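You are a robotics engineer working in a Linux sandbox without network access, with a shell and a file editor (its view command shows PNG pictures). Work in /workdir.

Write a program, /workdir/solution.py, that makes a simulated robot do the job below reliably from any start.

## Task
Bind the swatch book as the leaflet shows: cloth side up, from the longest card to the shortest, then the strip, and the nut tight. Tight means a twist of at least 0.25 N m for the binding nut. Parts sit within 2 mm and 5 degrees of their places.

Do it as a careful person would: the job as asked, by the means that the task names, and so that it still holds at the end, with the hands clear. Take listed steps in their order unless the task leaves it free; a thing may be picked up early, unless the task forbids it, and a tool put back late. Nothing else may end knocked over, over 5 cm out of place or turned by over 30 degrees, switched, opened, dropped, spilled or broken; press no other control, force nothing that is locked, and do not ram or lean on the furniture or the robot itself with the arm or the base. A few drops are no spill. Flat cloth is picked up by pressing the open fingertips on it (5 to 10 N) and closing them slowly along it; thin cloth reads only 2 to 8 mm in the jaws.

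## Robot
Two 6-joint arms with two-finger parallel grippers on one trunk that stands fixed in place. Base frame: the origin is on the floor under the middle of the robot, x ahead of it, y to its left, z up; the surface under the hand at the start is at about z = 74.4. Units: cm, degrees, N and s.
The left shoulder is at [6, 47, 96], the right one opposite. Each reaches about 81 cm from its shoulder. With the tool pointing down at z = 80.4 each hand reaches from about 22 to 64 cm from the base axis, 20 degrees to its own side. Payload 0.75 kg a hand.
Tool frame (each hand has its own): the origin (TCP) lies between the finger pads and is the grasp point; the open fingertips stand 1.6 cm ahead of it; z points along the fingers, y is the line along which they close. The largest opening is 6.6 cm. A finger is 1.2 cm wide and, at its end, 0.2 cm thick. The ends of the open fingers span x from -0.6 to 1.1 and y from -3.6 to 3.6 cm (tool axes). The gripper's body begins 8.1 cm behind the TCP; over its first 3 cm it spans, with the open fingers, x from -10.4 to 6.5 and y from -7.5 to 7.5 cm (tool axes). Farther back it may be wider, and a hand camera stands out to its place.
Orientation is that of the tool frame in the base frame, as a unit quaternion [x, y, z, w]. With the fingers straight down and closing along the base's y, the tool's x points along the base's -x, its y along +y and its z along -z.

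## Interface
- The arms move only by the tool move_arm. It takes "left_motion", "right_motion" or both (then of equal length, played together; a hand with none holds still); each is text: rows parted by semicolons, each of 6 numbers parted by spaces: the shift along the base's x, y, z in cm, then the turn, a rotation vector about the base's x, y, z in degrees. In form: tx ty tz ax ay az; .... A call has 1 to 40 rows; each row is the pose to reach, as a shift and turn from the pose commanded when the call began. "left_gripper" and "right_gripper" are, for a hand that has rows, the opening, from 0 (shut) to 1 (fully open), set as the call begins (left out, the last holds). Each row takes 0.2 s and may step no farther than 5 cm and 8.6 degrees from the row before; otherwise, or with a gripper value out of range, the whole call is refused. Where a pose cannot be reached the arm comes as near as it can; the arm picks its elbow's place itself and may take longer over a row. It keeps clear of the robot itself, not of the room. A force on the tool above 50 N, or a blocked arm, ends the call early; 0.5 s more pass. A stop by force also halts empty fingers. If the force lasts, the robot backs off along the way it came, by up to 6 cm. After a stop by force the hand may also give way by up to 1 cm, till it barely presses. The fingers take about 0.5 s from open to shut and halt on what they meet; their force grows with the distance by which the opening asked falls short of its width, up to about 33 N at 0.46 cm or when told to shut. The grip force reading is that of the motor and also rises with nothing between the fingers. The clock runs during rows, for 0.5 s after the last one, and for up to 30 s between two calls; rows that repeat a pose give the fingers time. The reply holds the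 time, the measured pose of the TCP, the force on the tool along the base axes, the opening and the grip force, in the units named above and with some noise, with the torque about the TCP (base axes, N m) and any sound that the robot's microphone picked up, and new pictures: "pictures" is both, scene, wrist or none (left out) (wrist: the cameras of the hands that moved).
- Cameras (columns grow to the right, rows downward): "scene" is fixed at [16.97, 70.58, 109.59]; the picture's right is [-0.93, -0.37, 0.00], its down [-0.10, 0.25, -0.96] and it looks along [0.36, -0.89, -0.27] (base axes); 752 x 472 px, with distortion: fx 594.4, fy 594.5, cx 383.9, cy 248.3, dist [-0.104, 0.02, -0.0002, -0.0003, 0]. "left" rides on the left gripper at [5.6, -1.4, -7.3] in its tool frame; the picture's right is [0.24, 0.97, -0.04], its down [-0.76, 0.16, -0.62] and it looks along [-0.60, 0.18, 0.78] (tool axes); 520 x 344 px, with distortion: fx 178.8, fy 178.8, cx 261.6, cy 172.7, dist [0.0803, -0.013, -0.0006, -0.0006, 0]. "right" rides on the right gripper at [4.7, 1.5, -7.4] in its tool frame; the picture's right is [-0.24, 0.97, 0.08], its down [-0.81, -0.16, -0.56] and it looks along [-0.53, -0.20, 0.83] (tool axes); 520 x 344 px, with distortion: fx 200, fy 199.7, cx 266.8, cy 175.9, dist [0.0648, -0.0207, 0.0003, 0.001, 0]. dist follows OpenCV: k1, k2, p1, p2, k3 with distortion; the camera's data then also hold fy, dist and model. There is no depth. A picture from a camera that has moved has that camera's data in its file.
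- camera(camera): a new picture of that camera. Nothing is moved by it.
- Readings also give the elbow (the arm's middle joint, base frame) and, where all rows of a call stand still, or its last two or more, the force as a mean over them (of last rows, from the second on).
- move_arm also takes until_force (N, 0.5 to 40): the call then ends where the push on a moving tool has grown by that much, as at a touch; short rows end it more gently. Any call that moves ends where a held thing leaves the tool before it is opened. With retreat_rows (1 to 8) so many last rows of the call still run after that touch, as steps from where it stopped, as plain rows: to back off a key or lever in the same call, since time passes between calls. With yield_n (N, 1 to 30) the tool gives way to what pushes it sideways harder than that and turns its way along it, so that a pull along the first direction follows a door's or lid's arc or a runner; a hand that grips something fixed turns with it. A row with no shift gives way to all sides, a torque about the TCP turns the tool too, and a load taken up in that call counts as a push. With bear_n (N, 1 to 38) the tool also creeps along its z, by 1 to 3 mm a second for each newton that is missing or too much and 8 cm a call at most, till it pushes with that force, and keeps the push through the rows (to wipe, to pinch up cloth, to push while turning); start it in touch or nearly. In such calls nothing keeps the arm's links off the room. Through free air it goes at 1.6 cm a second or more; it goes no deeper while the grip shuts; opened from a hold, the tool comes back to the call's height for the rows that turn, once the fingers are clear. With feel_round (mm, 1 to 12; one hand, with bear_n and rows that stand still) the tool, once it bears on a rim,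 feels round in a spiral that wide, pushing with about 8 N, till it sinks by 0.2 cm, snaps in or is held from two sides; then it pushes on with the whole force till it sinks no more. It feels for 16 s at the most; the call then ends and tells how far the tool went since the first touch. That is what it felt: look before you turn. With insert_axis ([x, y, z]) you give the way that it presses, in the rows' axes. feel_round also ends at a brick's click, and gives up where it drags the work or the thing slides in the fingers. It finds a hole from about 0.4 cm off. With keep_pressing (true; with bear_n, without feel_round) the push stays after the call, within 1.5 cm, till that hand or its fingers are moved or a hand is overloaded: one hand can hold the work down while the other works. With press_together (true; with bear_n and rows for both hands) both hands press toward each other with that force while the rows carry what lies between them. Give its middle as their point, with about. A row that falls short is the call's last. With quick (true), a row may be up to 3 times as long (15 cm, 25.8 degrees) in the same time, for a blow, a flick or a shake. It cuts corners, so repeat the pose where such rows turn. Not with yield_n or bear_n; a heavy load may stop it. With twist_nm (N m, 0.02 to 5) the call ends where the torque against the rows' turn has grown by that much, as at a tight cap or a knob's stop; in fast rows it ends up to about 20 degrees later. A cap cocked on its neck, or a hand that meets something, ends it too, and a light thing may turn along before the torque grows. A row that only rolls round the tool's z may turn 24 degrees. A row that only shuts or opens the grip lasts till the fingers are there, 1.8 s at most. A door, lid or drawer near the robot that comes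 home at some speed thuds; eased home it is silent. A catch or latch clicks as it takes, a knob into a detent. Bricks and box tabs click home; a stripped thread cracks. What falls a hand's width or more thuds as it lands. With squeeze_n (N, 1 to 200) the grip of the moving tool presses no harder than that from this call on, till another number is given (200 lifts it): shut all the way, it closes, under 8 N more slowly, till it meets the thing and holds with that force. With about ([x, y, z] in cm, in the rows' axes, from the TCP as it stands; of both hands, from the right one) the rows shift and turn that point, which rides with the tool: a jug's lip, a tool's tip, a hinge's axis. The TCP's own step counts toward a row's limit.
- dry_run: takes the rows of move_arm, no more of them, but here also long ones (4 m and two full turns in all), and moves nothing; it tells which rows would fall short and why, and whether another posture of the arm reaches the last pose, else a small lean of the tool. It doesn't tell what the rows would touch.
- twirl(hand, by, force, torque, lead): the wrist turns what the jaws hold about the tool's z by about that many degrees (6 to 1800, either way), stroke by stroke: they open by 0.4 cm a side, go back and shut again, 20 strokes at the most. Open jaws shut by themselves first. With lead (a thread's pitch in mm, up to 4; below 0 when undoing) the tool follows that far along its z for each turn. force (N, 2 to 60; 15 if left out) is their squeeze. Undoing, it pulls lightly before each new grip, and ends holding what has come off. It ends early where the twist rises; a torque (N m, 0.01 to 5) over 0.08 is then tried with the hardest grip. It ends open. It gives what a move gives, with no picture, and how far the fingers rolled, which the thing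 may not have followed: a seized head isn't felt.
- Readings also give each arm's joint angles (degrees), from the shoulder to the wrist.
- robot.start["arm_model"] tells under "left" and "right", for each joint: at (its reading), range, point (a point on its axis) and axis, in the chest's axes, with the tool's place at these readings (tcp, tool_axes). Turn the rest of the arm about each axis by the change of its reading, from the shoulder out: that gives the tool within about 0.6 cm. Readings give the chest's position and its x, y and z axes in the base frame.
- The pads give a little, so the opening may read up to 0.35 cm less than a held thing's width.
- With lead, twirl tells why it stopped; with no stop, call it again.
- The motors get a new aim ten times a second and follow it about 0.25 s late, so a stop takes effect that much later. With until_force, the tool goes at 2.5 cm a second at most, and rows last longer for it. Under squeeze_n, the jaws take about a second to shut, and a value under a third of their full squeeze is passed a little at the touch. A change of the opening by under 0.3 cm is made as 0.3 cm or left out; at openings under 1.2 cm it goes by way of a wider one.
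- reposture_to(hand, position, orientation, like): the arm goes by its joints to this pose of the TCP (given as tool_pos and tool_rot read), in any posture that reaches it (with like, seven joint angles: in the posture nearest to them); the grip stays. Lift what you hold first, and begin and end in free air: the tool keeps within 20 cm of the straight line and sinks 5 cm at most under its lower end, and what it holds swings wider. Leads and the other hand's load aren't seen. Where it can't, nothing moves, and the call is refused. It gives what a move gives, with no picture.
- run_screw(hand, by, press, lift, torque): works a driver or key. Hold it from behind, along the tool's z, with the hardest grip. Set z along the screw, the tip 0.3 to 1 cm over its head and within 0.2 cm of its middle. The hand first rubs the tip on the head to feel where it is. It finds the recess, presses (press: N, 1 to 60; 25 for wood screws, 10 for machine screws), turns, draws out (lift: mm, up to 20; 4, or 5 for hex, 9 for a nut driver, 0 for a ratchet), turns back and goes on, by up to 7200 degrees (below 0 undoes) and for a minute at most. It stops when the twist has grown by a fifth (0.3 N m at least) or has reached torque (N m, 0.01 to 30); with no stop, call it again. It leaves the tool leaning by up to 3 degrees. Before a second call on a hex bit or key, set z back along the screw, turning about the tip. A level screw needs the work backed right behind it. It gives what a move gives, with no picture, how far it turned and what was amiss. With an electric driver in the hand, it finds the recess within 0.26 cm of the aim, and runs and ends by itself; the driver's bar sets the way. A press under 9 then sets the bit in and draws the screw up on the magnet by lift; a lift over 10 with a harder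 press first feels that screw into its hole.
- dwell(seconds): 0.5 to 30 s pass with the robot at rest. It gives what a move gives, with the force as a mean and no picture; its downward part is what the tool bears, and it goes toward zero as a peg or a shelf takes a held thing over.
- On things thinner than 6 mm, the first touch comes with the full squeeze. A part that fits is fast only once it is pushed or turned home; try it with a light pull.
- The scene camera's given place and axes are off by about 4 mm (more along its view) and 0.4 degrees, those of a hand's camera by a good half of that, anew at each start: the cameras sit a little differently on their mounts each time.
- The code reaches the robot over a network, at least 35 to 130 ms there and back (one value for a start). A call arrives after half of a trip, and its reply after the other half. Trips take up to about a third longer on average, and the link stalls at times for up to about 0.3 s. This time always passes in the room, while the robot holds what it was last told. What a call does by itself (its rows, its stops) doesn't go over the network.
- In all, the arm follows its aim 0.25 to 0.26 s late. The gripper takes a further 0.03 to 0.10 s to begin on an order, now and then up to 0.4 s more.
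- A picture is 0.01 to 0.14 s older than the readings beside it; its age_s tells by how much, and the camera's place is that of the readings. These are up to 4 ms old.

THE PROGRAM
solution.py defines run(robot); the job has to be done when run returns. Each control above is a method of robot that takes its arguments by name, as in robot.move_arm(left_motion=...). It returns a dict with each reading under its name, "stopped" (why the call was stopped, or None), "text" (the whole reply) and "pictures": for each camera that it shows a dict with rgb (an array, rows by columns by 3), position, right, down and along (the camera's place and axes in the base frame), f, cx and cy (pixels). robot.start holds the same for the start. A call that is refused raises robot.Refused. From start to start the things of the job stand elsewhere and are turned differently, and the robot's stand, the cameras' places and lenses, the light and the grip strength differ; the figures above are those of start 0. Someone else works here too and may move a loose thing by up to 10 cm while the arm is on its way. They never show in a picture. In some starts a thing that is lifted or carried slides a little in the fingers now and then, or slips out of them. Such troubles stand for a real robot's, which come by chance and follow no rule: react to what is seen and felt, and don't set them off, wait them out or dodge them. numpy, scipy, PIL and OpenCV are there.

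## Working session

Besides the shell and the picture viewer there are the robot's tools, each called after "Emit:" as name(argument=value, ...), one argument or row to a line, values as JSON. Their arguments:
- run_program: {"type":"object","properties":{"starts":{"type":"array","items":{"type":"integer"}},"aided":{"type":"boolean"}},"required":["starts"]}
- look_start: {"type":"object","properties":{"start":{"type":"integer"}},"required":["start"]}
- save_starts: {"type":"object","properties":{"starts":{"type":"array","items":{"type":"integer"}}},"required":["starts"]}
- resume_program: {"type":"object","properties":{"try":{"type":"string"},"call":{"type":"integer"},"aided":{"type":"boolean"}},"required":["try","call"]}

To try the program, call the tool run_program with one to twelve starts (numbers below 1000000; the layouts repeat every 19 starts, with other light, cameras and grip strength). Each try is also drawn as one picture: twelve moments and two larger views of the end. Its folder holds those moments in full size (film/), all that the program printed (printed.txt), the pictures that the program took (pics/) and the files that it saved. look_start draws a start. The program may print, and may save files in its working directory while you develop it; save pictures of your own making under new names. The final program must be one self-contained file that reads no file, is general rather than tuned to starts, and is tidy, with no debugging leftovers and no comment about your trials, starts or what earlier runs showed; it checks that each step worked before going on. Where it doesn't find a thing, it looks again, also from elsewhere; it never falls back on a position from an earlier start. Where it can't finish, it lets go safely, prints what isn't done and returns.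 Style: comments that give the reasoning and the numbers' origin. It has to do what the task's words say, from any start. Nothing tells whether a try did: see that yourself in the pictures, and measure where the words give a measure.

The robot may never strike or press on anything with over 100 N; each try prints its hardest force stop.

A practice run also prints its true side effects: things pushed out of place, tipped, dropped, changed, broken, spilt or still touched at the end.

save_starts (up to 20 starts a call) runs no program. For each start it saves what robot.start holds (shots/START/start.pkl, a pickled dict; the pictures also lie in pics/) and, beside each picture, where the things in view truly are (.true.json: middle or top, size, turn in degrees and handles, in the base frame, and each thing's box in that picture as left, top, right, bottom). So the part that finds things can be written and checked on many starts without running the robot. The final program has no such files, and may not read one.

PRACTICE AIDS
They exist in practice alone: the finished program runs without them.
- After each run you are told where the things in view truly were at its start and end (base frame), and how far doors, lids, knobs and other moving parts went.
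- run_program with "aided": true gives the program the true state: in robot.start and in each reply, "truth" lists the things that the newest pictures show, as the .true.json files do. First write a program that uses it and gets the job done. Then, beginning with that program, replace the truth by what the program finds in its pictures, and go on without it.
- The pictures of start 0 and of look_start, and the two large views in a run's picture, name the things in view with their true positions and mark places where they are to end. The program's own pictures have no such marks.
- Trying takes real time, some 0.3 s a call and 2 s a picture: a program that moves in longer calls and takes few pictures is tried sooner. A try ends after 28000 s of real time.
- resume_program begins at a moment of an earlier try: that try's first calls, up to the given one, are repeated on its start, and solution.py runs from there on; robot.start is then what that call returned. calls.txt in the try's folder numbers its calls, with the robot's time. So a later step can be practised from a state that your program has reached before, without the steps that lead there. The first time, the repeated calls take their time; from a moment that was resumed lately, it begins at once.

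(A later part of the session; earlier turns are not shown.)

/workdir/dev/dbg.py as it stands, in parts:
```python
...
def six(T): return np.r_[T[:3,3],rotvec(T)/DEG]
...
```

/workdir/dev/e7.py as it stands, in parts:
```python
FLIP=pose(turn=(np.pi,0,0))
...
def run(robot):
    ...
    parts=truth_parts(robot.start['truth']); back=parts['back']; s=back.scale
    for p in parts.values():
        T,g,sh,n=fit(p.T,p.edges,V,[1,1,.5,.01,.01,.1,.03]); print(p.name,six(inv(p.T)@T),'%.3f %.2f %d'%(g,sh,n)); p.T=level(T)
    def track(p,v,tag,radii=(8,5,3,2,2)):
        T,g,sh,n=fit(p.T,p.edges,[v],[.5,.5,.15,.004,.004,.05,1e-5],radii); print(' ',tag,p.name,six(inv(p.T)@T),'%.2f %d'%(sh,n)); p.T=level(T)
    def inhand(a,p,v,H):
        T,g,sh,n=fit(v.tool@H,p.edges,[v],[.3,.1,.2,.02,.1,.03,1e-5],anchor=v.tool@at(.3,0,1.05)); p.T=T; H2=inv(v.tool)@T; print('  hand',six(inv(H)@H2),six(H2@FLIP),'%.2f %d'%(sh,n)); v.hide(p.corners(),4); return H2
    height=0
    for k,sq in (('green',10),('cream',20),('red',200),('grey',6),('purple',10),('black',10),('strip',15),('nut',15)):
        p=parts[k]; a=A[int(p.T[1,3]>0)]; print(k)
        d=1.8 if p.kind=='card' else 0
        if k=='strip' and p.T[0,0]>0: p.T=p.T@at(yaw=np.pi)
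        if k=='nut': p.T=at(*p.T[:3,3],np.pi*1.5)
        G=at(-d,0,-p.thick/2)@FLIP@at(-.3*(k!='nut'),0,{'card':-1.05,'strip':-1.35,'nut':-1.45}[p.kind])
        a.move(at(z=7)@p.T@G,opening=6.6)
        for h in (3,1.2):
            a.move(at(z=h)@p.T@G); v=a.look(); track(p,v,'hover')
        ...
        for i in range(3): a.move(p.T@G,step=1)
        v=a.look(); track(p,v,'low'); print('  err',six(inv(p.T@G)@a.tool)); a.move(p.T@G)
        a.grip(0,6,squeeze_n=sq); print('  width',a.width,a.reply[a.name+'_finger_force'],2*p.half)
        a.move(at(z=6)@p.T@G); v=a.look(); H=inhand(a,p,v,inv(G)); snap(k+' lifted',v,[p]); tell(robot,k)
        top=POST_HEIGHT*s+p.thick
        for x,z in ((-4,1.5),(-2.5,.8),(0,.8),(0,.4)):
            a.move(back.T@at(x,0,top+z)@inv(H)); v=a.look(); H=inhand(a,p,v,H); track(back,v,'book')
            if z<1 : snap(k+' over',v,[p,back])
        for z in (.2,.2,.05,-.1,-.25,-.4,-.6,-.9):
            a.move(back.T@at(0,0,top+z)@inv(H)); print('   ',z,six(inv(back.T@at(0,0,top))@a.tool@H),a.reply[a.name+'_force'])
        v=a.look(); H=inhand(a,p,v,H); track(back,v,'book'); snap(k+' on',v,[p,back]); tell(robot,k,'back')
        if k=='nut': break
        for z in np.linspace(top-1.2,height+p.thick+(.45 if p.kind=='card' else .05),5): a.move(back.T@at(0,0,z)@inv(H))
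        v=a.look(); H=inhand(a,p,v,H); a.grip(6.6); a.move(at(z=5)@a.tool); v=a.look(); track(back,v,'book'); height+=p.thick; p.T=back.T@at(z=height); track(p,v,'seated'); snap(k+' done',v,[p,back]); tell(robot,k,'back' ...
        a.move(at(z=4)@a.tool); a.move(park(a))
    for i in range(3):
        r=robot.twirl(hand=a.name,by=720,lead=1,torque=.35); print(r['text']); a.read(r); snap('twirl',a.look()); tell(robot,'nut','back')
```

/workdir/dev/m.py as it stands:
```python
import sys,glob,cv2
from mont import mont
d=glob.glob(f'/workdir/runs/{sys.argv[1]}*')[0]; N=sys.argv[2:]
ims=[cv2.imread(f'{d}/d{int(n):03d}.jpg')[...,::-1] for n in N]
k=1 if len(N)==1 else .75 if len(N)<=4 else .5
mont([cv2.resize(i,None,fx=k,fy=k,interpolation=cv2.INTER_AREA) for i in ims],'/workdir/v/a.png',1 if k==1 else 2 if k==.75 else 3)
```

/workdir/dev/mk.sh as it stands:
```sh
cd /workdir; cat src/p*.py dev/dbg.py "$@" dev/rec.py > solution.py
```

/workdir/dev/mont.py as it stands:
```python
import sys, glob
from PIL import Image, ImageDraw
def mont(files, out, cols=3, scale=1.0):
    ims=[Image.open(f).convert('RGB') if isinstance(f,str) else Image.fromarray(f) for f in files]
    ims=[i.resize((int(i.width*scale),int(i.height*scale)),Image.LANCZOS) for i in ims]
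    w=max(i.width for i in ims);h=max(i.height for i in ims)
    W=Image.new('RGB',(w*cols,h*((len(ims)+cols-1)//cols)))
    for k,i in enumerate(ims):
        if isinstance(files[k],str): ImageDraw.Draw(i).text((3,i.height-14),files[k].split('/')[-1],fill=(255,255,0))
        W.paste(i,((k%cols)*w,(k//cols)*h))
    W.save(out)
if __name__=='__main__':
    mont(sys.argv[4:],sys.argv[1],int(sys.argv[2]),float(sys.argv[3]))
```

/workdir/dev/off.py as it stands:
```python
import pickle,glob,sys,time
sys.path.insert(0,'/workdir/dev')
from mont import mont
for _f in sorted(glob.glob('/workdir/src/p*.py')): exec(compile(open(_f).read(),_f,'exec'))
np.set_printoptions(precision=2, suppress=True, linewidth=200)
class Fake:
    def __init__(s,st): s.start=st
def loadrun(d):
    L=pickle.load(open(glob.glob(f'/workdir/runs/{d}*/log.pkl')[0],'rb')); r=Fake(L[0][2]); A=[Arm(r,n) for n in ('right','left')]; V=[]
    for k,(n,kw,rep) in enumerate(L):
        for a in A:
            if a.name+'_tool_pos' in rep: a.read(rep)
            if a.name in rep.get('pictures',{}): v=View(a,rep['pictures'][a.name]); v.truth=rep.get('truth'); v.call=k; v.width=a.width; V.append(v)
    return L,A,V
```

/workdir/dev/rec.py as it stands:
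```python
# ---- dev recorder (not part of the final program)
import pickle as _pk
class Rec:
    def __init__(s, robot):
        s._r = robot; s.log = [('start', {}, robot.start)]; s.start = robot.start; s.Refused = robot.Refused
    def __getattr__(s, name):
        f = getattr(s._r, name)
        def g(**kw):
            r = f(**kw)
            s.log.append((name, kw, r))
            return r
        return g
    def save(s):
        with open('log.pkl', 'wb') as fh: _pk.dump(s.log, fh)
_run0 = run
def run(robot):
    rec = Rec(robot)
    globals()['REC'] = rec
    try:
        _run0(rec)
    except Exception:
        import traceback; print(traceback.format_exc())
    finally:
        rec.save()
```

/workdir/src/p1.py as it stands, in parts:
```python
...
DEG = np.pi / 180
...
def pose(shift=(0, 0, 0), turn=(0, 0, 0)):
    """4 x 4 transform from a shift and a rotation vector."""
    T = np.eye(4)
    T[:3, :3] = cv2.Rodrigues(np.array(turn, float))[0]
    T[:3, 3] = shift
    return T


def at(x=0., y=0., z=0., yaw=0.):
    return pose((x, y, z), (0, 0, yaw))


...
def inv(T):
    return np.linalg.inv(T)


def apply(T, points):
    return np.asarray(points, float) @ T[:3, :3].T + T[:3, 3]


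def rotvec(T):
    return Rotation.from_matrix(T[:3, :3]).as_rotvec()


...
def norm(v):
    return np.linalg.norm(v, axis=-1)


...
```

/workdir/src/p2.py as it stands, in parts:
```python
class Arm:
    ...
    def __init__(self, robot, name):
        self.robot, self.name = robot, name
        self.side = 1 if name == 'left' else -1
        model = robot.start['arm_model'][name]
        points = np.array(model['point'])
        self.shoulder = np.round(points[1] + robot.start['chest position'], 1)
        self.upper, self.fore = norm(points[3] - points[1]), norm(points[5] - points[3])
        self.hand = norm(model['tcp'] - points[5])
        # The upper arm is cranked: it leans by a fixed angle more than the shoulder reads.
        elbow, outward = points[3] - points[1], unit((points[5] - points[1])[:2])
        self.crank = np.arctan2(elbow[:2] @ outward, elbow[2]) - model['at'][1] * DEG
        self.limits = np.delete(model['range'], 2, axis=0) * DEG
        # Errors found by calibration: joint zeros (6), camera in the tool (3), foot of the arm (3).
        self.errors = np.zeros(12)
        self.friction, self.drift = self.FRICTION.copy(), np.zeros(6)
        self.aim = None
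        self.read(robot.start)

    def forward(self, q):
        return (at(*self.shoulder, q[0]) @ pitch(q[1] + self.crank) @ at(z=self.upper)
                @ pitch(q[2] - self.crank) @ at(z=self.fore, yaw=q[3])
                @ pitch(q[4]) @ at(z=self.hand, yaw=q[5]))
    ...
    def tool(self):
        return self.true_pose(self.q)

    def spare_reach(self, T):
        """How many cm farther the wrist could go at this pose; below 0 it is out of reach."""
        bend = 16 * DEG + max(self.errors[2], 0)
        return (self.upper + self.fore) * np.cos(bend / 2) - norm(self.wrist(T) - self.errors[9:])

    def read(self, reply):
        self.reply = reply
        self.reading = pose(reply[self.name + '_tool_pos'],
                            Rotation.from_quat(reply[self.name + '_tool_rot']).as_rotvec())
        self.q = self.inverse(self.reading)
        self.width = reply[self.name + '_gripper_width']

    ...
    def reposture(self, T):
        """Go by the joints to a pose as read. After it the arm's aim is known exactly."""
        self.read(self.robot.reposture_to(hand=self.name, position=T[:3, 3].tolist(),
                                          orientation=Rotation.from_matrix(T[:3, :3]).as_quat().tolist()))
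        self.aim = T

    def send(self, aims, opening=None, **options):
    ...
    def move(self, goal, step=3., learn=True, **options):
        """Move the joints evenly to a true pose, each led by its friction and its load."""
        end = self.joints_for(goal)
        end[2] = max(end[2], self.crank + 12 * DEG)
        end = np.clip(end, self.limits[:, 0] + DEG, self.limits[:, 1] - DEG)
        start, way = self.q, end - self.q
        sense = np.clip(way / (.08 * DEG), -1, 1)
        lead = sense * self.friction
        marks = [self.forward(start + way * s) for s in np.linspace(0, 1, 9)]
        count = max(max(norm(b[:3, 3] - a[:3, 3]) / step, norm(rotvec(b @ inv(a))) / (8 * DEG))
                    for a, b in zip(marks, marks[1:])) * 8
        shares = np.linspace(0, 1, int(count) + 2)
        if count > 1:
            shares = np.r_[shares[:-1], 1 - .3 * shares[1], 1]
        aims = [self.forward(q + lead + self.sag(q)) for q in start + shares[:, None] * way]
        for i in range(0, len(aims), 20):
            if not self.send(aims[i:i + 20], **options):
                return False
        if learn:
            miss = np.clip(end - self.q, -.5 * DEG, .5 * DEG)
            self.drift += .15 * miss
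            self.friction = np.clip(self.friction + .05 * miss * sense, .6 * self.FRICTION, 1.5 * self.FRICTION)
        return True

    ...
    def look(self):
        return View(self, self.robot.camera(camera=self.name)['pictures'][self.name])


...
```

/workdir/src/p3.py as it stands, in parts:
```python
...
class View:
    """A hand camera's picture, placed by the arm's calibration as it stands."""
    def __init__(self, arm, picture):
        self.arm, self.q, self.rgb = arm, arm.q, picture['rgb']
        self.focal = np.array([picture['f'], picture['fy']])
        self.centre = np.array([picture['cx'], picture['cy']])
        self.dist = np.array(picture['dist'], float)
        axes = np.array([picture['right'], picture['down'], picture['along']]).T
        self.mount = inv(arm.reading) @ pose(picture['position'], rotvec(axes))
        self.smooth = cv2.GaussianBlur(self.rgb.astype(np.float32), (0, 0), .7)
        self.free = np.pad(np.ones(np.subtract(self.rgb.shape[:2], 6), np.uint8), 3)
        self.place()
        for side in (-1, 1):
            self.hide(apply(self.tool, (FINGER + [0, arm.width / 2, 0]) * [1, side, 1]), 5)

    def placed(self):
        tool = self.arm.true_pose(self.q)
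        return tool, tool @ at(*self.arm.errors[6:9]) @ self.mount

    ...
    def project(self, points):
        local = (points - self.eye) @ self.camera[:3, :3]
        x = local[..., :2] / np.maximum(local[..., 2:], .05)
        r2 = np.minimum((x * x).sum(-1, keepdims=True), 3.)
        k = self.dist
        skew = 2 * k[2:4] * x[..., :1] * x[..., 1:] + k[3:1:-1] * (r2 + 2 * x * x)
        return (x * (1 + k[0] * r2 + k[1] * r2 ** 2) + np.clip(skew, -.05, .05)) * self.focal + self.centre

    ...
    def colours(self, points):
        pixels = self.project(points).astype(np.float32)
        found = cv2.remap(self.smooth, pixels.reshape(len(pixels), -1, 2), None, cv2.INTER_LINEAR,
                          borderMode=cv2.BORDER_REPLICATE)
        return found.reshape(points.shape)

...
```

View /workdir/v/a.png

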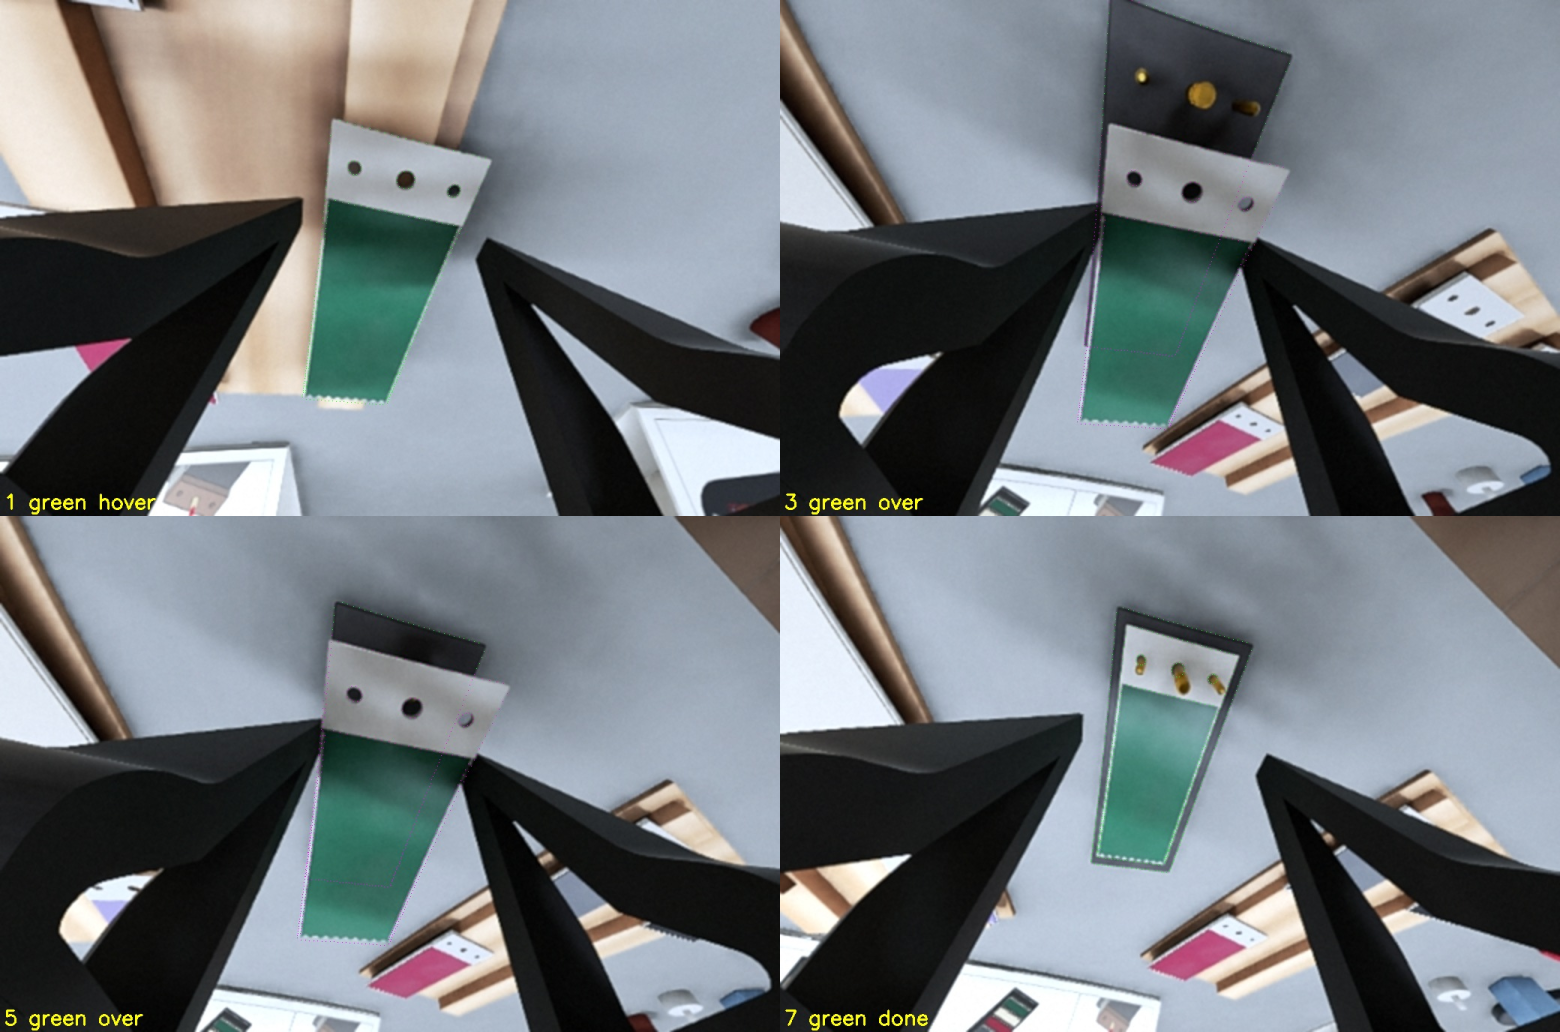

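```bash
cd /workdir
cat > dev/t3.py <<'E'
from off import *
L,A,V=loadrun('010'); ims=[]
print([(i,v.arm.name[0],v.width) for i,v in enumerate(V)][20:])
for i,P in ((24,[6,0,2.4]),(25,[3.5,0,1.2]),(27,[2.5,0,1]),(28,[2.5,0,1]),(36,[3.5,0,1.2]),(39,[2.5,0,1]),(40,[2.5,0,1]),(47,[3.5,0,1.2]),(50,[2.5,0,1])):
    v=V[i]; c=np.maximum(v.project(apply(v.tool,P)).astype(int)-[52,36],0); ims.append(cv2.resize(v.rgb[c[1]:c[1]+72,c[0]:c[0]+104],None,fx=5,fy=5,interpolation=cv2.INTER_CUBIC))
mont(ims,'/workdir/v/a.png',3)
E
cd dev; python3 t3.py
```

```text
[(20, 'l', 6.6), (21, 'l', 6.6), (22, 'l', 6.6), (23, 'l', 5.19), (24, 'l', 5.19), (25, 'l', 5.19), (26, 'l', 5.19), (27, 'l', 5.19), (28, 'l', 5.19), (29, 'l', 5.19), (30, 'l', 6.58), (31, 'r', 6.6), (32, 'r', 6.6), (33, 'r', 6.6), (34, 'r', 5.13), (35, 'r', 5.13), (36, 'r', 5.13), (37, 'r', 5.13), (38, 'r', 5.13), (39, 'r', 5.13), (40, 'r', 5.13), (41, 'r', 6.6), (42, 'l', 6.58), (43, 'l', 6.58), (44, 'l', 6.58), (45, 'l', 5.1), (46, 'l', 5.1), (47, 'l', 5.1), (48, 'l', 5.1), (49, 'l', 5.1), (50, 'l', 5.1), (51, 'l', 5.12)]
```

View /workdir/v/a.png

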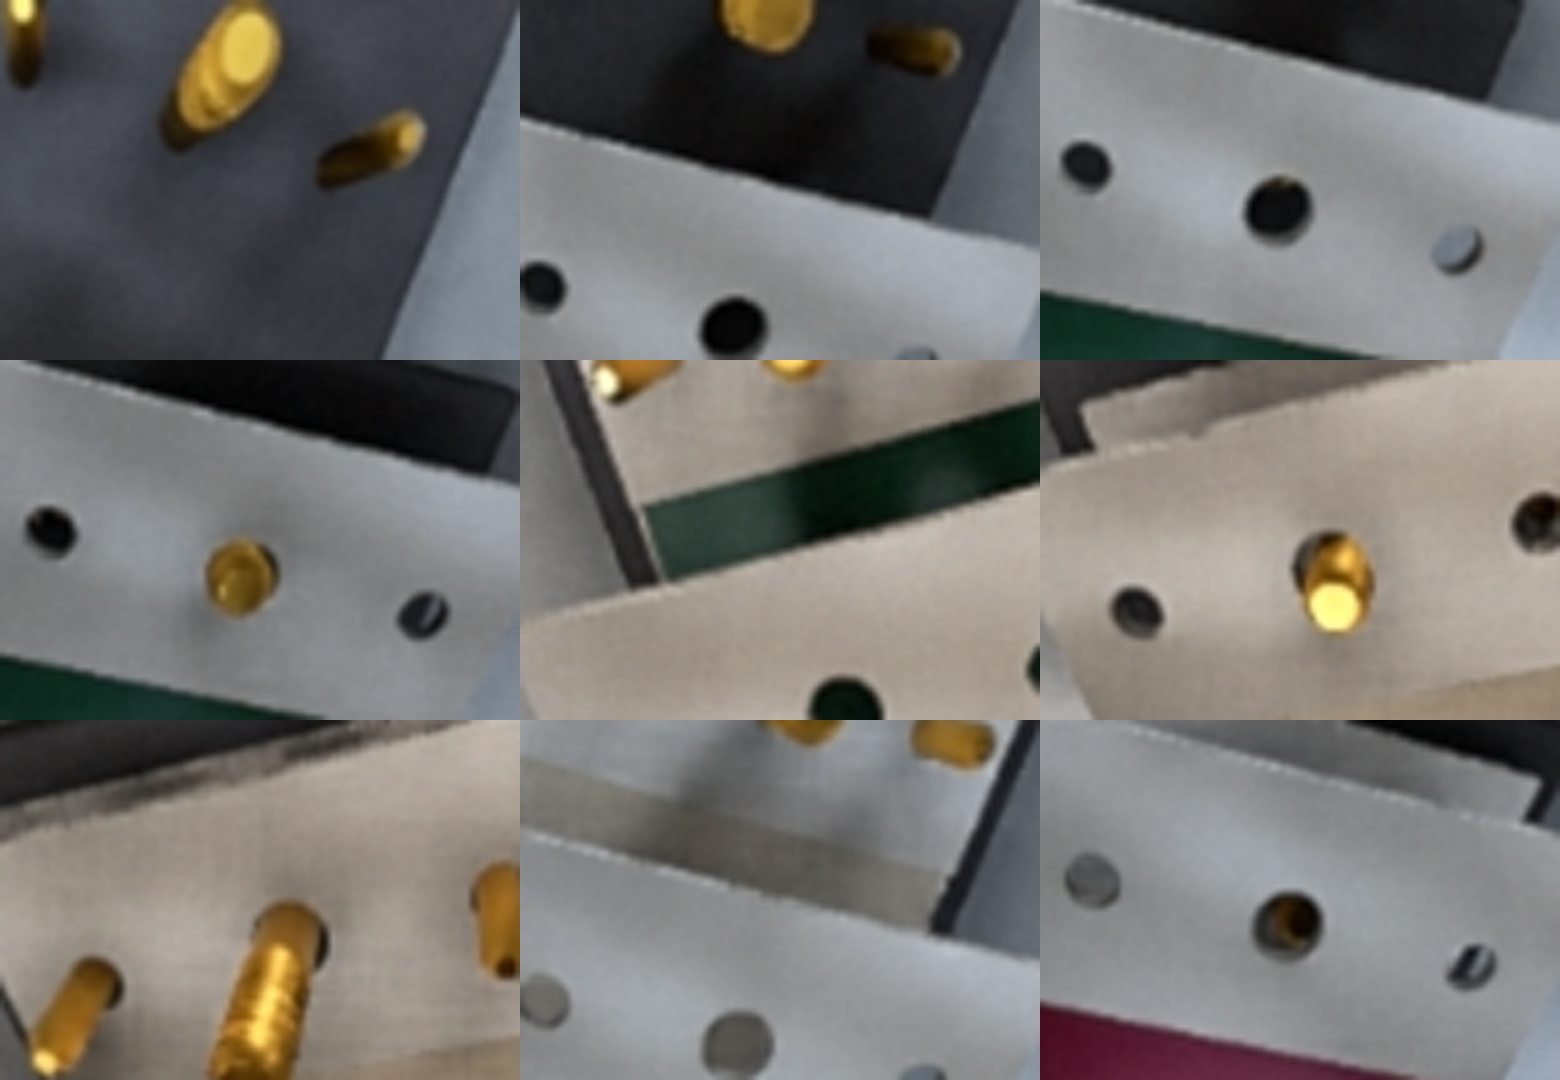

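```bash
cd /workdir/dev; cat > t3.py <<'E'
from off import *
L,A,V=loadrun('010')
for v in V[20:31]: print(v.mount[:3,3],rotvec(inv(V[1].mount)@v.mount)/DEG,L[v.call][2]['pictures']['left']['age_s'])
print({k:a for k,a in L[v.call][2]['pictures']['left'].items() if k!='rgb'}, L[v.call][2]['text'])
L,A,V=loadrun('006_start19'); print(np.std([v.mount[:3,3] for v in V if v.arm is A[0]],0),np.std([rotvec(inv(V[0].mount)@v.mount)/DEG for v in V if v.arm is A[0]],0))
E
python3 t3.py
```

```text
[ 4.49 -1.72 -6.93] [0.02 0.06 0.05] 0.043
[ 4.54 -1.76 -6.91] [0.06 0.09 0.04] 0.048
[ 4.56 -1.71 -6.94] [0.14 0.08 0.05] 0.043
[ 4.57 -1.75 -6.95] [-0.01  0.09  0.1 ] 0.026
[ 4.54 -1.69 -6.93] [-0.02 -0.03 -0.01] 0.038
[ 4.6  -1.72 -6.89] [0.01 0.1  0.02] 0.03
[ 4.59 -1.73 -6.89] [-0.1   0.07  0.03] 0.022
[ 4.56 -1.77 -6.9 ] [-0.01  0.06  0.03] 0.047
[ 4.55 -1.72 -6.9 ] [-0.08  0.13  0.05] 0.037
[ 4.51 -1.75 -6.91] [0.12 0.02 0.03] 0.036
[ 4.55 -1.75 -6.93] [-0.04  0.09  0.14] 0.036
{'position': array([33.73, -5.29, 88.99]), 'right': array([-0.57,  0.82,  0.01]), 'down': array([0.69, 0.47, 0.55]), 'along': array([ 0.45,  0.32, -0.84]), 'f': 170.8, 'cx': 259.3, 'cy': 175.1, 'fy': 170.7, 'dist': array([ 0.1 , -0.02,  0.  , -0.  ,  0.  ]), 'model': 'radial', 'age_s': 0.036} taken
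[0.02 0.02 0.02] [0.05 0.05 0.04]
```

```bash
cd /workdir; python3 - <<'E'
s=open('src/p2.py').read()
s=s.replace("""        return View(self, self.robot.camera(camera=self.name)['pictures'][self.name])
""","""        self.send([self.aim], pictures='wrist')
        return View(self, self.reply['pictures'][self.name])
""")
s=s.replace("""        self.read(robot.start)
""","""        self.read(robot.start)
        picture = robot.start['pictures'][name]
        axes = np.array([picture['right'], picture['down'], picture['along']]).T
        self.mount = inv(self.reading) @ pose(picture['position'], rotvec(axes))
""")
s=s.replace("""        for i in range(0, len(aims), 20):
""","""        slack = aims[0][:3, 3] - self.aim[:3, 3]
        aims[:0] = [at(*slack * s) @ self.aim for s in np.linspace(0, 1, int(norm(slack) / 4) + 2)[1:-1]]
        for i in range(0, len(aims), 20):
""")
open('src/p2.py','w').write(s)
s=open('src/p3.py').read()
s=s.replace("""        axes = np.array([picture['right'], picture['down'], picture['along']]).T
        self.mount = inv(arm.reading) @ pose(picture['position'], rotvec(axes))
""","").replace("@ self.mount","@ self.arm.mount")
open('src/p3.py','w').write(s)
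s=open('dev/e7.py').read()
i=s.index("        for z in (.2,.2,")
s=s[:i].replace("('green',10)","('green',20)")+'''        rng=np.random.default_rng(0); import io,contextlib
        for n in range(60):
            off=np.r_[rng.uniform(-.13,.13,2)*(n%3>0),0]; step=(.12,1.5)[n%2]
            with contextlib.redirect_stdout(io.StringIO()):
                a.move(back.T@at(0,0,top+.5)@inv(H),learn=False); v=a.look(); H=inhand(a,p,v,H); track(back,v,'book')
            rel=lambda:(inv(back.T@at(0,0,top))@a.tool@H)[:3,3]
            for i in range(20):
                a.move(back.T@at(*off)@at(0,0,top+.2)@inv(H)); a.send([a.aim]); e=rel()
                if norm((e-off)[:2])<.05 and 0.03<e[2]<.35: break
            a.move(back.T@at(*off)@at(0,0,top-.6)@inv(H),step=step,learn=False); v=a.look(); e2=rel()
            with contextlib.redirect_stdout(io.StringIO()): H=inhand(a,p,v,H)
            c=v.colours(apply(p.T,[[0,0,.1]]))[0]
            print('peck',step,i,off[:2],e,e2,rel()[2:],c.round(),six(H@FLIP)[[0,1,2,4]])
        return
'''
open('dev/e8.py','w').write(s)
E
sh dev/mk.sh dev/e8.py
```

```text
(no output)
```

Emit:
run_program(
  starts=[13],
  aided=true,
)

```text
start 13: the program ran to its end; ended at 1079 s after 1059 calls; force stops 0; side effects: swatch green is still touched; picture: runs/011_start13/film.png
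truly, at the start (base frame, cm): swatch book back middle [41.9, -0.2, 76.6], turned 111.0 degrees; green satin swatch middle [53.2, 24.8, 76.3], turned 84.0 degrees; cream cotton swatch middle [43.5, -16.0, 76.3], turned 126.0 degrees; red satin swatch middle [55.2, 14.5, 76.3], turned 85.0 degrees; grey wool swatch middle [39.0, 15.9, 76.3], turned 92.0 degrees; purple lining swatch middle [57.3, -7.4, 76.3], turned 116.0 degrees; black crepe swatch middle [36.8, 25.4, 76.3], turned 102.0 degrees; binding strip middle [59.2, -17.6, 76.6], turned -147.0 degrees; binding nut middle [31.4, -16.5, 75.3], turned -176.0 degrees; card rest middle [47.5, 19.8, 75.4], turned -94.0 degrees; nozzle slider middle [34.7, 41.4, 76.0], turned -84.0 degrees; card rest middle [51.7, -16.4, 75.4], turned -60.0 degrees; jar lid middle [46.9, 44.7, 75.9], turned -44.0 degrees
truly, at the end (base frame, cm): swatch book back middle [45.0, -2.0, 76.6], turned 99.0 degrees; green satin swatch middle [44.5, -2.0, 78.6], turned 99.0 degrees; cream cotton swatch middle [43.5, -16.0, 76.3], turned 126.0 degrees; red satin swatch middle [55.2, 14.5, 76.3], turned 85.0 degrees; grey wool swatch middle [39.0, 15.9, 76.3], turned 92.0 degrees; purple lining swatch middle [57.3, -7.4, 76.3], turned 116.0 degrees; black crepe swatch middle [36.8, 25.4, 76.3], turned 102.0 degrees; binding strip middle [59.2, -17.6, 76.6], turned -147.0 degrees; binding nut middle [31.4, -16.5, 75.3], turned -176.0 degrees; card rest middle [51.7, -16.4, 75.4], turned -60.0 degrees; card rest middle [47.5, 19.8, 75.4], turned -94.0 degrees; orange tray middle [43.0, -40.1, 75.9], turned -92.0 degrees; leaflet middle [80.1, -0.9, 87.7], turned -88.0 degrees
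.06] [89. 79. 38.] [ 2.01  0.04  0.55 12.72]
peck 0.12 4 [0.03 0.13] [0.08 0.14 0.06] [-0.11  0.17  0.01] [0.02] [63. 55. 26.] [ 2.    0.03  0.55 12.76]
peck 1.5 3 [ 0. -0.] [ 0.   -0.04  0.23] [-0.14  0.27 -0.01] [0.02] [18. 15.  8.] [ 2.    0.03  0.54 13.2 ]
peck 0.12 13 [ 0.07 -0.  ] [0.02 0.02 0.16] [ 0.17 -0.4  -1.17] [-1.13] [219. 192.  93.] [ 2.    0.02  0.53 13.44]
peck 1.5 13 [0.01 0.07] [0.04 0.09 0.13] [-0.05  0.44  0.01] [0.03] [181. 168. 100.] [ 2.    0.03  0.52 13.72]
peck 0.12 6 [-0.  0.] [0.01 0.03 0.12] [-0.23  0.29  0.  ] [-0.01] [12. 11. 11.] [ 1.98  0.03  0.55 13.82]
peck 1.5 0 [0.05 0.11] [0.04 0.11 0.14] [ 0.06  0.12 -0.59] [-0.57] [192. 168.  82.] [ 1.98  0.03  0.54 13.94]
peck 0.12 2 [-0.1   0.06] [-0.09  0.09  0.2 ] [-0.13  0.22  0.02] [0.02] [9. 7. 4.] [ 1.98  0.03  0.53 14.11]
peck 1.5 10 [0. 0.] [-0.01  0.    0.16] [ 0.06 -0.05 -0.67] [-0.66] [147. 113.  33.] [ 1.99  0.03  0.5  14.46]
peck 0.12 13 [-0.13  0.09] [-0.15  0.11  0.15] [-0.18  0.21 -0.01] [0.03] [11. 11. 11.] [ 1.99  0.03  0.49 14.9 ]
peck 1.5 2 [0.13 0.12] [0.13 0.15 0.23] [ 0.07  0.28 -0.04] [0.01] [105.  94.  51.] [ 1.99  0.03  0.48 15.21]
peck 0.12 0 [-0.  0.] [0.04 0.01 0.26] [ 0.11 -0.16 -0.9 ] [-0.89] [209. 181.  90.] [ 1.96  0.02  0.5  15.4 ]
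peck 1.5 1 [0.1  0.08] [0.14 0.09 0.17] [ 0.13 -0.12 -1.  ] [-0.97] [212. 184.  89.] [ 1.97  0.02  0.5  15.42]
peck 0.12 6 [-0.01 -0.07] [-0.02 -0.03  0.16] [ 0.12 -0.2  -0.92] [-0.91] [247. 228. 123.] [ 1.86  0.01  0.53 18.07]
peck 1.5 10 [0. 0.] [-0.02  0.04  0.33] [ 0.    0.12 -0.21] [-0.07] [62. 63. 62.] [ 1.82  0.01  0.47 21.76]
peck 0.12 6 [-0.06  0.01] [-0.04 -0.02  0.23] [ 0.05 -0.06 -1.01] [-0.95] [225. 202. 106.] [ 1.82  0.01  0.47 21.88]
peck 1.5 5 [-0.01  0.11] [0.02 0.13 0.12] [-0.17  0.36 -0.11] [-0.05] [54. 55. 52.] [ 1.82  0.01  0.46 22.15]
peck 0.12 9 [-0.  0.] [0.02 0.   0.19] [ 0.07 -0.16 -0.99] [-0.93] [241. 214. 113.] [ 1.82  0.01  0.46 22.22]
peck 1.5 1 [ 0.03 -0.12] [ 0.03 -0.15  0.22] [ 0.   -0.03 -0.55] [-0.46] [217. 193.  92.] [ 1.81  0.02  0.47 22.22]
peck 0.12 4 [ 0.06 -0.13] [ 0.04 -0.13  0.06] [-0.05  0.01 -0.12] [-0.07] [58. 58. 56.] [ 1.81  0.02  0.47 22.31]
peck 1.5 1 [0. 0.] [0.04 0.   0.11] [ 0.06  0.01 -0.85] [-0.77] [179. 151.  68.] [ 1.81  0.02  0.47 22.35]
peck 0.12 4 [ 0.11 -0.11] [ 0.14 -0.15  0.09] [ 0.05 -0.05 -0.14] [-0.05] [102.  91.  65.] [ 1.81  0.01  0.47 22.43]
peck 1.5 5 [ 0.09 -0.11] [ 0.12 -0.1   0.23] [-0.06  0.06 -0.12] [-0.07] [86. 77. 54.] [ 1.81  0.01  0.46 22.58]
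```

```bash
cd /workdir; grep peck runs/011_start13/printed.txt | head -n 38 | cut -c6-
```

```text
0.12 5 [ 0. -0.] [0.04 0.02 0.16] [-0.04 -0.03 -0.58] [-0.58] [74. 50.  5.] [2.01 0.02 0.83 4.34]
1.5 8 [-0.12 -0.13] [-0.09 -0.1   0.26] [-0.18  0.02 -0.03] [-0.04] [3. 3. 3.] [2.   0.03 0.84 4.54]
0.12 1 [0.08 0.11] [0.09 0.1  0.25] [ 0.03 -0.28 -0.95] [-0.93] [121.  88.  22.] [2.01 0.02 0.82 4.68]
1.5 7 [0. 0.] [-0.05 -0.01  0.11] [ 0.02 -0.19 -0.79] [-0.77] [86. 59.  7.] [2.01 0.02 0.8  5.06]
0.12 7 [0.01 0.11] [-0.01  0.1   0.27] [ 0.06 -0.03 -0.76] [-0.76] [100.  70.  10.] [2.01 0.02 0.8  5.1 ]
1.5 1 [ 0.08 -0.13] [ 0.1  -0.15  0.26] [0.09 0.12 0.01] [0.03] [7. 5. 2.] [2.01 0.02 0.78 5.68]
0.12 3 [ 0. -0.] [0.04 0.01 0.13] [ 0.08 -0.03 -0.54] [-0.54] [75. 50.  3.] [2.01 0.02 0.79 5.71]
1.5 5 [ 0.06 -0.08] [ 0.06 -0.06  0.22] [ 0.07  0.14 -0.04] [-0.02] [18. 13.  5.] [2.   0.02 0.78 6.07]
0.12 15 [0.09 0.01] [0.1  0.03 0.29] [ 0.12 -0.01 -0.57] [-0.59] [99. 71. 15.] [2.   0.02 0.79 6.13]
1.5 7 [-0. -0.] [-0.03 -0.03  0.13] [-0.03  0.17 -0.4 ] [-0.4] [87. 60.  9.] [2.   0.02 0.77 6.2 ]
0.12 4 [-0.12 -0.1 ] [-0.15 -0.14  0.18] [-0.17 -0.18 -0.01] [-0.01] [7. 7. 7.] [2.   0.02 0.75 6.72]
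1.5 0 [0.04 0.04] [ 0.05 -0.    0.23] [ 0.08 -0.05 -0.68] [-0.69] [110.  79.  17.] [2.   0.01 0.76 6.85]
0.12 1 [ 0. -0.] [ 0.   -0.01  0.12] [-0.1   0.38  0.02] [0.01] [9. 7. 5.] [2.01 0.01 0.74 6.97]
1.5 3 [0.13 0.13] [0.13 0.08 0.15] [0.08 0.46 0.01] [0.03] [148. 121.  55.] [2.01 0.01 0.72 7.19]
0.12 8 [0.05 0.04] [0.05 0.08 0.14] [ 0.09 -0.06 -0.77] [-0.77] [111.  78.  15.] [2.   0.02 0.74 7.25]
1.5 2 [ 0. -0.] [-0.02 -0.    0.08] [ 0.01 -0.09 -0.78] [-0.8] [120.  87.  20.] [2.01 0.02 0.74 7.31]
0.12 0 [-0.09  0.06] [-0.06  0.06  0.25] [-0.16  0.35 -0.02] [0.] [8. 6. 3.] [2.   0.01 0.68 8.81]
1.5 10 [ 0.01 -0.05] [-0.01 -0.08  0.31] [ 0.08 -0.11 -0.62] [-0.61] [150. 118.  44.] [2.   0.02 0.68 9.05]
0.12 9 [-0.  0.] [0.02 0.01 0.29] [ 0.08 -0.06 -0.94] [-0.94] [157. 125.  45.] [2.01 0.02 0.67 9.13]
1.5 4 [ 0.11 -0.04] [ 0.11 -0.05  0.07] [ 0.05 -0.1  -0.67] [-0.69] [145. 113.  40.] [2.02 0.02 0.66 9.18]
0.12 2 [ 0.02 -0.05] [ 0.02 -0.08  0.05] [ 0.02  0.09 -0.63] [-0.63] [152. 119.  42.] [2.02 0.04 0.66 9.28]
1.5 5 [ 0. -0.] [ 0.04 -0.02  0.22] [-0.12  0.14  0.04] [0.05] [14. 12. 11.] [2.02 0.02 0.64 9.49]
0.12 7 [-0.03  0.1 ] [-0.02  0.12  0.16] [-0.03  0.36 -0.44] [-0.47] [193. 160.  68.] [2.01 0.03 0.65 9.45]
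1.5 0 [-0.07  0.03] [-0.1   0.01  0.12] [-0.22  0.35 -0.01] [0.01] [9. 9. 9.] [ 2.01  0.02  0.63 10.11]
0.12 5 [-0.  0.] [-0.    0.01  0.34] [ 0.09 -0.15 -0.81] [-0.81] [157. 125.  44.] [ 2.02  0.02  0.63 10.35]
1.5 0 [ 0.07 -0.07] [ 0.1  -0.04  0.25] [ 0.1   0.01 -0.01] [0.01] [15. 12.  6.] [ 2.01  0.02  0.61 10.6 ]
0.12 0 [ 0.1  -0.11] [ 0.05 -0.1   0.1 ] [ 0.14 -0.42 -0.88] [-0.9] [210. 179.  84.] [ 2.01  0.02  0.63 10.49]
1.5 10 [-0. -0.] [-0.02 -0.04  0.11] [-0.01  0.02 -0.69] [-0.69] [128.  95.  23.] [ 2.01  0.02  0.62 10.63]
0.12 4 [-0.01  0.08] [0.01 0.08 0.3 ] [ 0.05  0.1  -0.64] [-0.66] [123.  90.  19.] [ 2.01  0.03  0.63 10.64]
1.5 4 [-0.07 -0.12] [-0.05 -0.13  0.06] [-0.1   0.19  0.01] [0.] [8. 9. 8.] [ 2.    0.03  0.62 10.92]
0.12 2 [-0. -0.] [-0.02 -0.01  0.16] [-0.01  0.36  0.05] [0.06] [8. 7. 4.] [ 2.01  0.01  0.59 11.09]
1.5 4 [-0.11  0.02] [-0.15  0.04  0.16] [-0.18  0.28  0.06] [0.05] [8. 8. 8.] [ 2.01  0.02  0.58 11.33]
0.12 7 [-0.05  0.04] [-0.07  0.03  0.26] [-0.17  0.28  0.05] [0.04] [ 9. 10. 11.] [ 2.01  0.03  0.59 11.45]
1.5 16 [-0.  0.] [-0.05  0.    0.13] [-0.09  0.23  0.04] [0.03] [10. 10.  7.] [ 1.99  0.03  0.61 11.69]
0.12 4 [-0.04 -0.1 ] [-0.03 -0.11  0.16] [-0.05 -0.03  0.06] [0.06] [ 9.  9. 12.] [ 1.99  0.03  0.58 12.03]
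1.5 3 [0.03 0.11] [-0.01  0.12  0.23] [ 0.07 -0.11 -1.15] [-1.13] [152. 118.  35.] [ 2.    0.02  0.57 12.22]
0.12 9 [-0.  0.] [-0.01  0.02  0.1 ] [ 0.02 -0.06 -0.86] [-0.83] [134. 102.  30.] [ 2.    0.03  0.57 12.28]
1.5 18 [-0.   -0.02] [ 0.01 -0.02  0.07] [-0.02  0.13  0.04] [0.06] [89. 79. 38.] [ 2.01  0.04  0.55 12.72]
```

```bash
cd /workdir
python3 - <<'E'
s=open('dev/e8.py').read()
i=s.index("        for n in range(60):")
s=s[:i]+'''        for n in range(30):
            mode='D' if n>=20 else 'C'; off=np.r_[rng.uniform(-.25,.25,2)*(n>=22),0]
            a.move(back.T@at(0,0,top+1.5)@inv(H),learn=False); a.reposture(at(z=.5)@a.reading)
            with contextlib.redirect_stdout(io.StringIO()):
                a.move(back.T@at(-2,0,top+1)@inv(H),learn=False); v=a.look(); H=inhand(a,p,v,H); track(back,v,'book',(15,10,5,3,2))
                a.move(back.T@at(0,0,top+.7)@inv(H),learn=False); v=a.look(); H=inhand(a,p,v,H); track(back,v,'book')
            rel=lambda:(inv(back.T@at(0,0,top))@a.tool@H)[:3,3]
            for i in range(20):
                if rel()[2]<.45: a.move(back.T@at(*off)@at(0,0,top+.7)@inv(H))
                a.move(back.T@at(*off)@at(0,0,top+.3)@inv(H)); a.send([a.aim]); e=rel()
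                if norm((e-off)[:2])<.06 and 0.03<e[2]<.5: break
            t0=a.tool; c0=a.reply['clock']
            if mode=='C': a.send([a.aim]*2,bear_n=2,insert_axis=[0,0,-1])
            else: a.send([a.aim]*2,bear_n=4,feel_round=4,insert_axis=[0,0,-1])
            if mode=='D' or n==0: print([l for l in a.reply['text'].split('\\n') if not l.startswith(('left_','right','chest','clock'))],a.reply['clock']-c0)
            if not a.reply['stopped']: a.aim=at(z=a.tool[2,3]-t0[2,3])@a.aim
            v=a.look(); e2=rel()
            with contextlib.redirect_stdout(io.StringIO()): H=inhand(a,p,v,H)
            c=v.colours(apply(p.T,[[0,0,.1]]))[0]
            print('peck',mode,i,e,e2,rel()[2:],c.round(),six(H@FLIP)[[0,2,4]],'%.1f'%a.spare_reach(a.tool))
        return
'''
open('dev/e9.py','w').write(s)
E
sh dev/mk.sh dev/e9.py
```

```text
(no output)
```

Emit:
run_program(
  starts=[13],
  aided=true,
)

```text
start 13: the program ran to its end; ended at 819 s after 660 calls; force stops 0; side effects: swatch green is still touched; picture: runs/012_start13/film.png
truly, at the start (base frame, cm): swatch book back middle [41.9, -0.2, 76.6], turned 111.0 degrees; green satin swatch middle [53.2, 24.8, 76.3], turned 84.0 degrees; cream cotton swatch middle [43.5, -16.0, 76.3], turned 126.0 degrees; red satin swatch middle [55.2, 14.5, 76.3], turned 85.0 degrees; grey wool swatch middle [39.0, 15.9, 76.3], turned 92.0 degrees; purple lining swatch middle [57.3, -7.4, 76.3], turned 116.0 degrees; black crepe swatch middle [36.8, 25.4, 76.3], turned 102.0 degrees; binding strip middle [59.2, -17.6, 76.6], turned -147.0 degrees; binding nut middle [31.4, -16.5, 75.3], turned -176.0 degrees; card rest middle [47.5, 19.8, 75.4], turned -94.0 degrees; nozzle slider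 middle [34.7, 41.4, 76.0], turned -84.0 degrees; card rest middle [51.7, -16.4, 75.4], turned -60.0 degrees; jar lid middle [46.9, 44.7, 75.9], turned -44.0 degrees
truly, at the end (base frame, cm): swatch book back middle [48.0, 0.1, 76.6], turned 111.0 degrees; green satin swatch middle [45.0, -2.3, 78.9], turned 110.0 degrees; cream cotton swatch middle [43.5, -16.0, 76.3], turned 126.0 degrees; red satin swatch middle [55.2, 14.5, 76.3], turned 85.0 degrees; grey wool swatch middle [39.0, 15.9, 76.3], turned 92.0 degrees; purple lining swatch middle [57.3, -7.4, 76.3], turned 116.0 degrees; black crepe swatch middle [36.8, 25.4, 76.3], turned 102.0 degrees; binding strip middle [59.2, -17.6, 76.6], turned -147.0 degrees; binding nut middle [31.4, -16.5, 75.3], turned -176.0 degrees; card rest middle [51.7, -16.4, 75.4], turned -60.0 degrees; card rest middle [47.5, 19.8, 75.4], turned -94.0 degrees; orange tray middle [43.0, -40.1, 75.9], turned -92.0 degrees; leaflet middle [80.1, -0.9, 87.7], turned -88.0 degrees
 2.7
["left joints allow a turn about the tool's z of: [250.0, -90.0]", 'the left tool went since the first touch: [-0.2, -0.17, -0.01]'] 19.599999999999966
peck D 5 [0.06 0.   0.22] [ 0.32  0.23 -2.98] [-3.01] [100.  72.  21.] [1.93 0.69 5.81] 2.8
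["left joints allow a turn about the tool's z of: [250.0, -90.0]", 'the left tool went since the first touch: [0.84, 0.0, -0.13]'] 10.899999999999977
peck D 3 [-0.07  0.2   0.31] [-0.91  0.7  -0.1 ] [0.03] [4. 4. 4.] [ 1.93  0.51 10.27] 1.8
["left joints allow a turn about the tool's z of: [250.0, -90.0]", 'the left tool went since the first touch: [0.87, 0.32, -0.12]'] 15.600000000000023
peck D 2 [-0.1   0.03  0.33] [-1.11  0.6  -0.04] [0.07] [8. 7. 8.] [ 1.91  0.38 14.26] 1.9
["left joints allow a turn about the tool's z of: [250.0, -90.0]", 'the left tool went since the first touch: [0.63, -0.14, -0.06]'] 11.0
peck D 5 [-0.17  0.16  0.3 ] [-0.76  0.85 -0.07] [-0.03] [27. 28. 26.] [ 1.79  0.44 16.16] 1.2
["left joints allow a turn about the tool's z of: [250.0, -90.0]", 'the left tool went since the first touch: [0.94, 0.13, -0.02]'] 10.599999999999909
peck D 2 [ 0.1  -0.12  0.14] [-0.92  0.41 -0.05] [-0.04] [52. 47. 30.] [ 1.77  0.45 16.94] 1.0
["left joints allow a turn about the tool's z of: [250.0, -90.0]", 'the left tool went since the first touch: [0.91, 0.36, 0.0]'] 10.200000000000045
peck D 13 [ 0.13 -0.23  0.21] [-0.95 -0.07 -0.05] [-0.03] [50. 51. 50.] [ 1.77  0.43 17.18] 0.7
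['left hand out of reach, approached as far as the arm can: row 2 (row 2: joint 2 at its end (1 is at the shoulder); short by 0.0 cm and 0.0 degrees)', "left joints allow a turn about the tool's z of: [0.0, -90.0]", 'the left tool went since the first touch: [0.23, -0.2, -0.02]'] 17.799999999999955
peck D 2 [-0.05 -0.18  0.25] [-0.33  0.52 -0.08] [-0.09] [56. 56. 55.] [ 1.77  0.44 16.62] -0.3
['left hand out of reach, approached as far as the arm can: row 2 (row 2: joint 2 at its end (1 is at the shoulder); short by 0.0 cm and 0.0 degrees)', "left joints allow a turn about the tool's z of: [250.0, -90.0]", 'the left tool went since the first touch: [0.17, -0.04, -0.03]'] 18.200000000000045
peck D 19 [ 0.03 -0.37  0.93] [-0.35  0.1  -0.08] [-0.15] [33. 33. 32.] [ 1.77  0.51 14.38] -0.1
["left joints allow a turn about the tool's z of: [260.0, -90.0]", 'the left tool went since the first touch: [-0.19, -0.27, -0.07]'] 18.600000000000023
peck D 1 [-0.11 -0.24  0.21] [-0.07  0.49 -0.06] [-0.11] [18. 18. 17.] [ 1.8   0.52 12.84] 0.3
```

```bash
cd /workdir; grep -A0 -E "peck C|^\[" runs/012_start13/printed.txt | head -n 23 | cut -c1-150
```

```text
["left joints allow a turn about the tool's z of: [250.0, -90.0]"] 1.0
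peck C 1 [0.02 0.01 0.19] [ 0.03 -0.01  0.01] [-0.] [66. 49. 16.] [ 1.92  0.86 -0.38] 2.0
peck C 0 [-0.03 -0.02  0.41] [-0.05  0.13  0.26] [0.27] [19. 12.  7.] [ 1.93  0.84 -0.36] 2.1
peck C 5 [-0.    0.02  0.31] [ 0.02 -0.11 -0.17] [-0.16] [68. 51. 16.] [ 1.92  0.85 -0.23] 2.1
peck C 2 [-0.06  0.02  0.42] [-0.04  0.06  0.17] [0.16] [37. 31. 16.] [ 1.92  0.85 -0.24] 2.2
peck C 2 [-0.01  0.04  0.31] [-0.    0.05  0.18] [0.17] [35. 25.  7.] [ 1.93  0.84 -0.26] 2.2
peck C 0 [-0.04 -0.01  0.35] [-0.05  0.06  0.13] [0.13] [38. 31. 17.] [ 1.93  0.84 -0.24] 2.2
peck C 2 [-0.01 -0.02  0.26] [-0.02 -0.11 -0.1 ] [-0.09] [63. 49. 17.] [1.93 0.83 0.07] 2.2
peck C 5 [-0.01  0.05  0.36] [ 0.    0.03 -0.07] [-0.08] [64. 49. 16.] [1.92 0.84 0.24] 2.1
peck C 3 [-0.02  0.01  0.04] [-0.02  0.06 -0.15] [-0.17] [67. 49. 10.] [1.92 0.84 0.25] 2.1
peck C 1 [-0.04 -0.02  0.44] [-0.03 -0.03  0.24] [0.21] [10.  8.  5.] [1.92 0.84 0.2 ] 2.2
peck C 0 [ 0.05 -0.02  0.35] [0.   0.14 0.18] [0.17] [24. 19.  8.] [1.93 0.83 0.22] 2.2
peck C 19 [-0.04  0.27  0.63] [-0.06  0.3   0.36] [0.38] [9. 8. 6.] [1.93 0.79 1.03] 2.2
peck C 0 [ 0.03 -0.05  0.11] [-0.01  0.04  0.05] [0.03] [22. 16.  5.] [1.93 0.79 1.06] 2.2
peck C 0 [0.   0.02 0.26] [0.02 0.07 0.08] [0.07] [28. 20. 10.] [1.93 0.79 1.1 ] 2.1
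peck C 3 [-0.04 -0.01  0.32] [0.02 0.01 0.09] [0.07] [30. 22. 11.] [1.93 0.79 1.16] 2.2
peck C 4 [ 0.05 -0.03  0.13] [ 0.06 -0.08 -0.24] [-0.24] [64. 44.  7.] [1.93 0.78 1.25] 2.3
peck C 1 [0.02 0.03 0.26] [ 0.05 -0.08 -0.21] [-0.24] [84. 60. 14.] [1.92 0.69 5.18] 2.6
peck C 5 [ 0.03 -0.    0.26] [0.01 0.17 0.2 ] [0.19] [8. 7. 5.] [1.93 0.67 5.22] 2.5
peck C 1 [-0.    0.03  0.43] [-0.02  0.06  0.2 ] [0.18] [10.  9.  7.] [1.92 0.69 5.24] 2.8
peck C 0 [-0.01 -0.05  0.29] [-0.03 -0.02  0.02] [-0.] [14.  9.  5.] [1.93 0.69 5.28] 2.8
["left joints allow a turn about the tool's z of: [250.0, -90.0]", 'the left tool went since the first touch: [-0.13, -0.26, -0.01]'] 19.8000000000000
--
```

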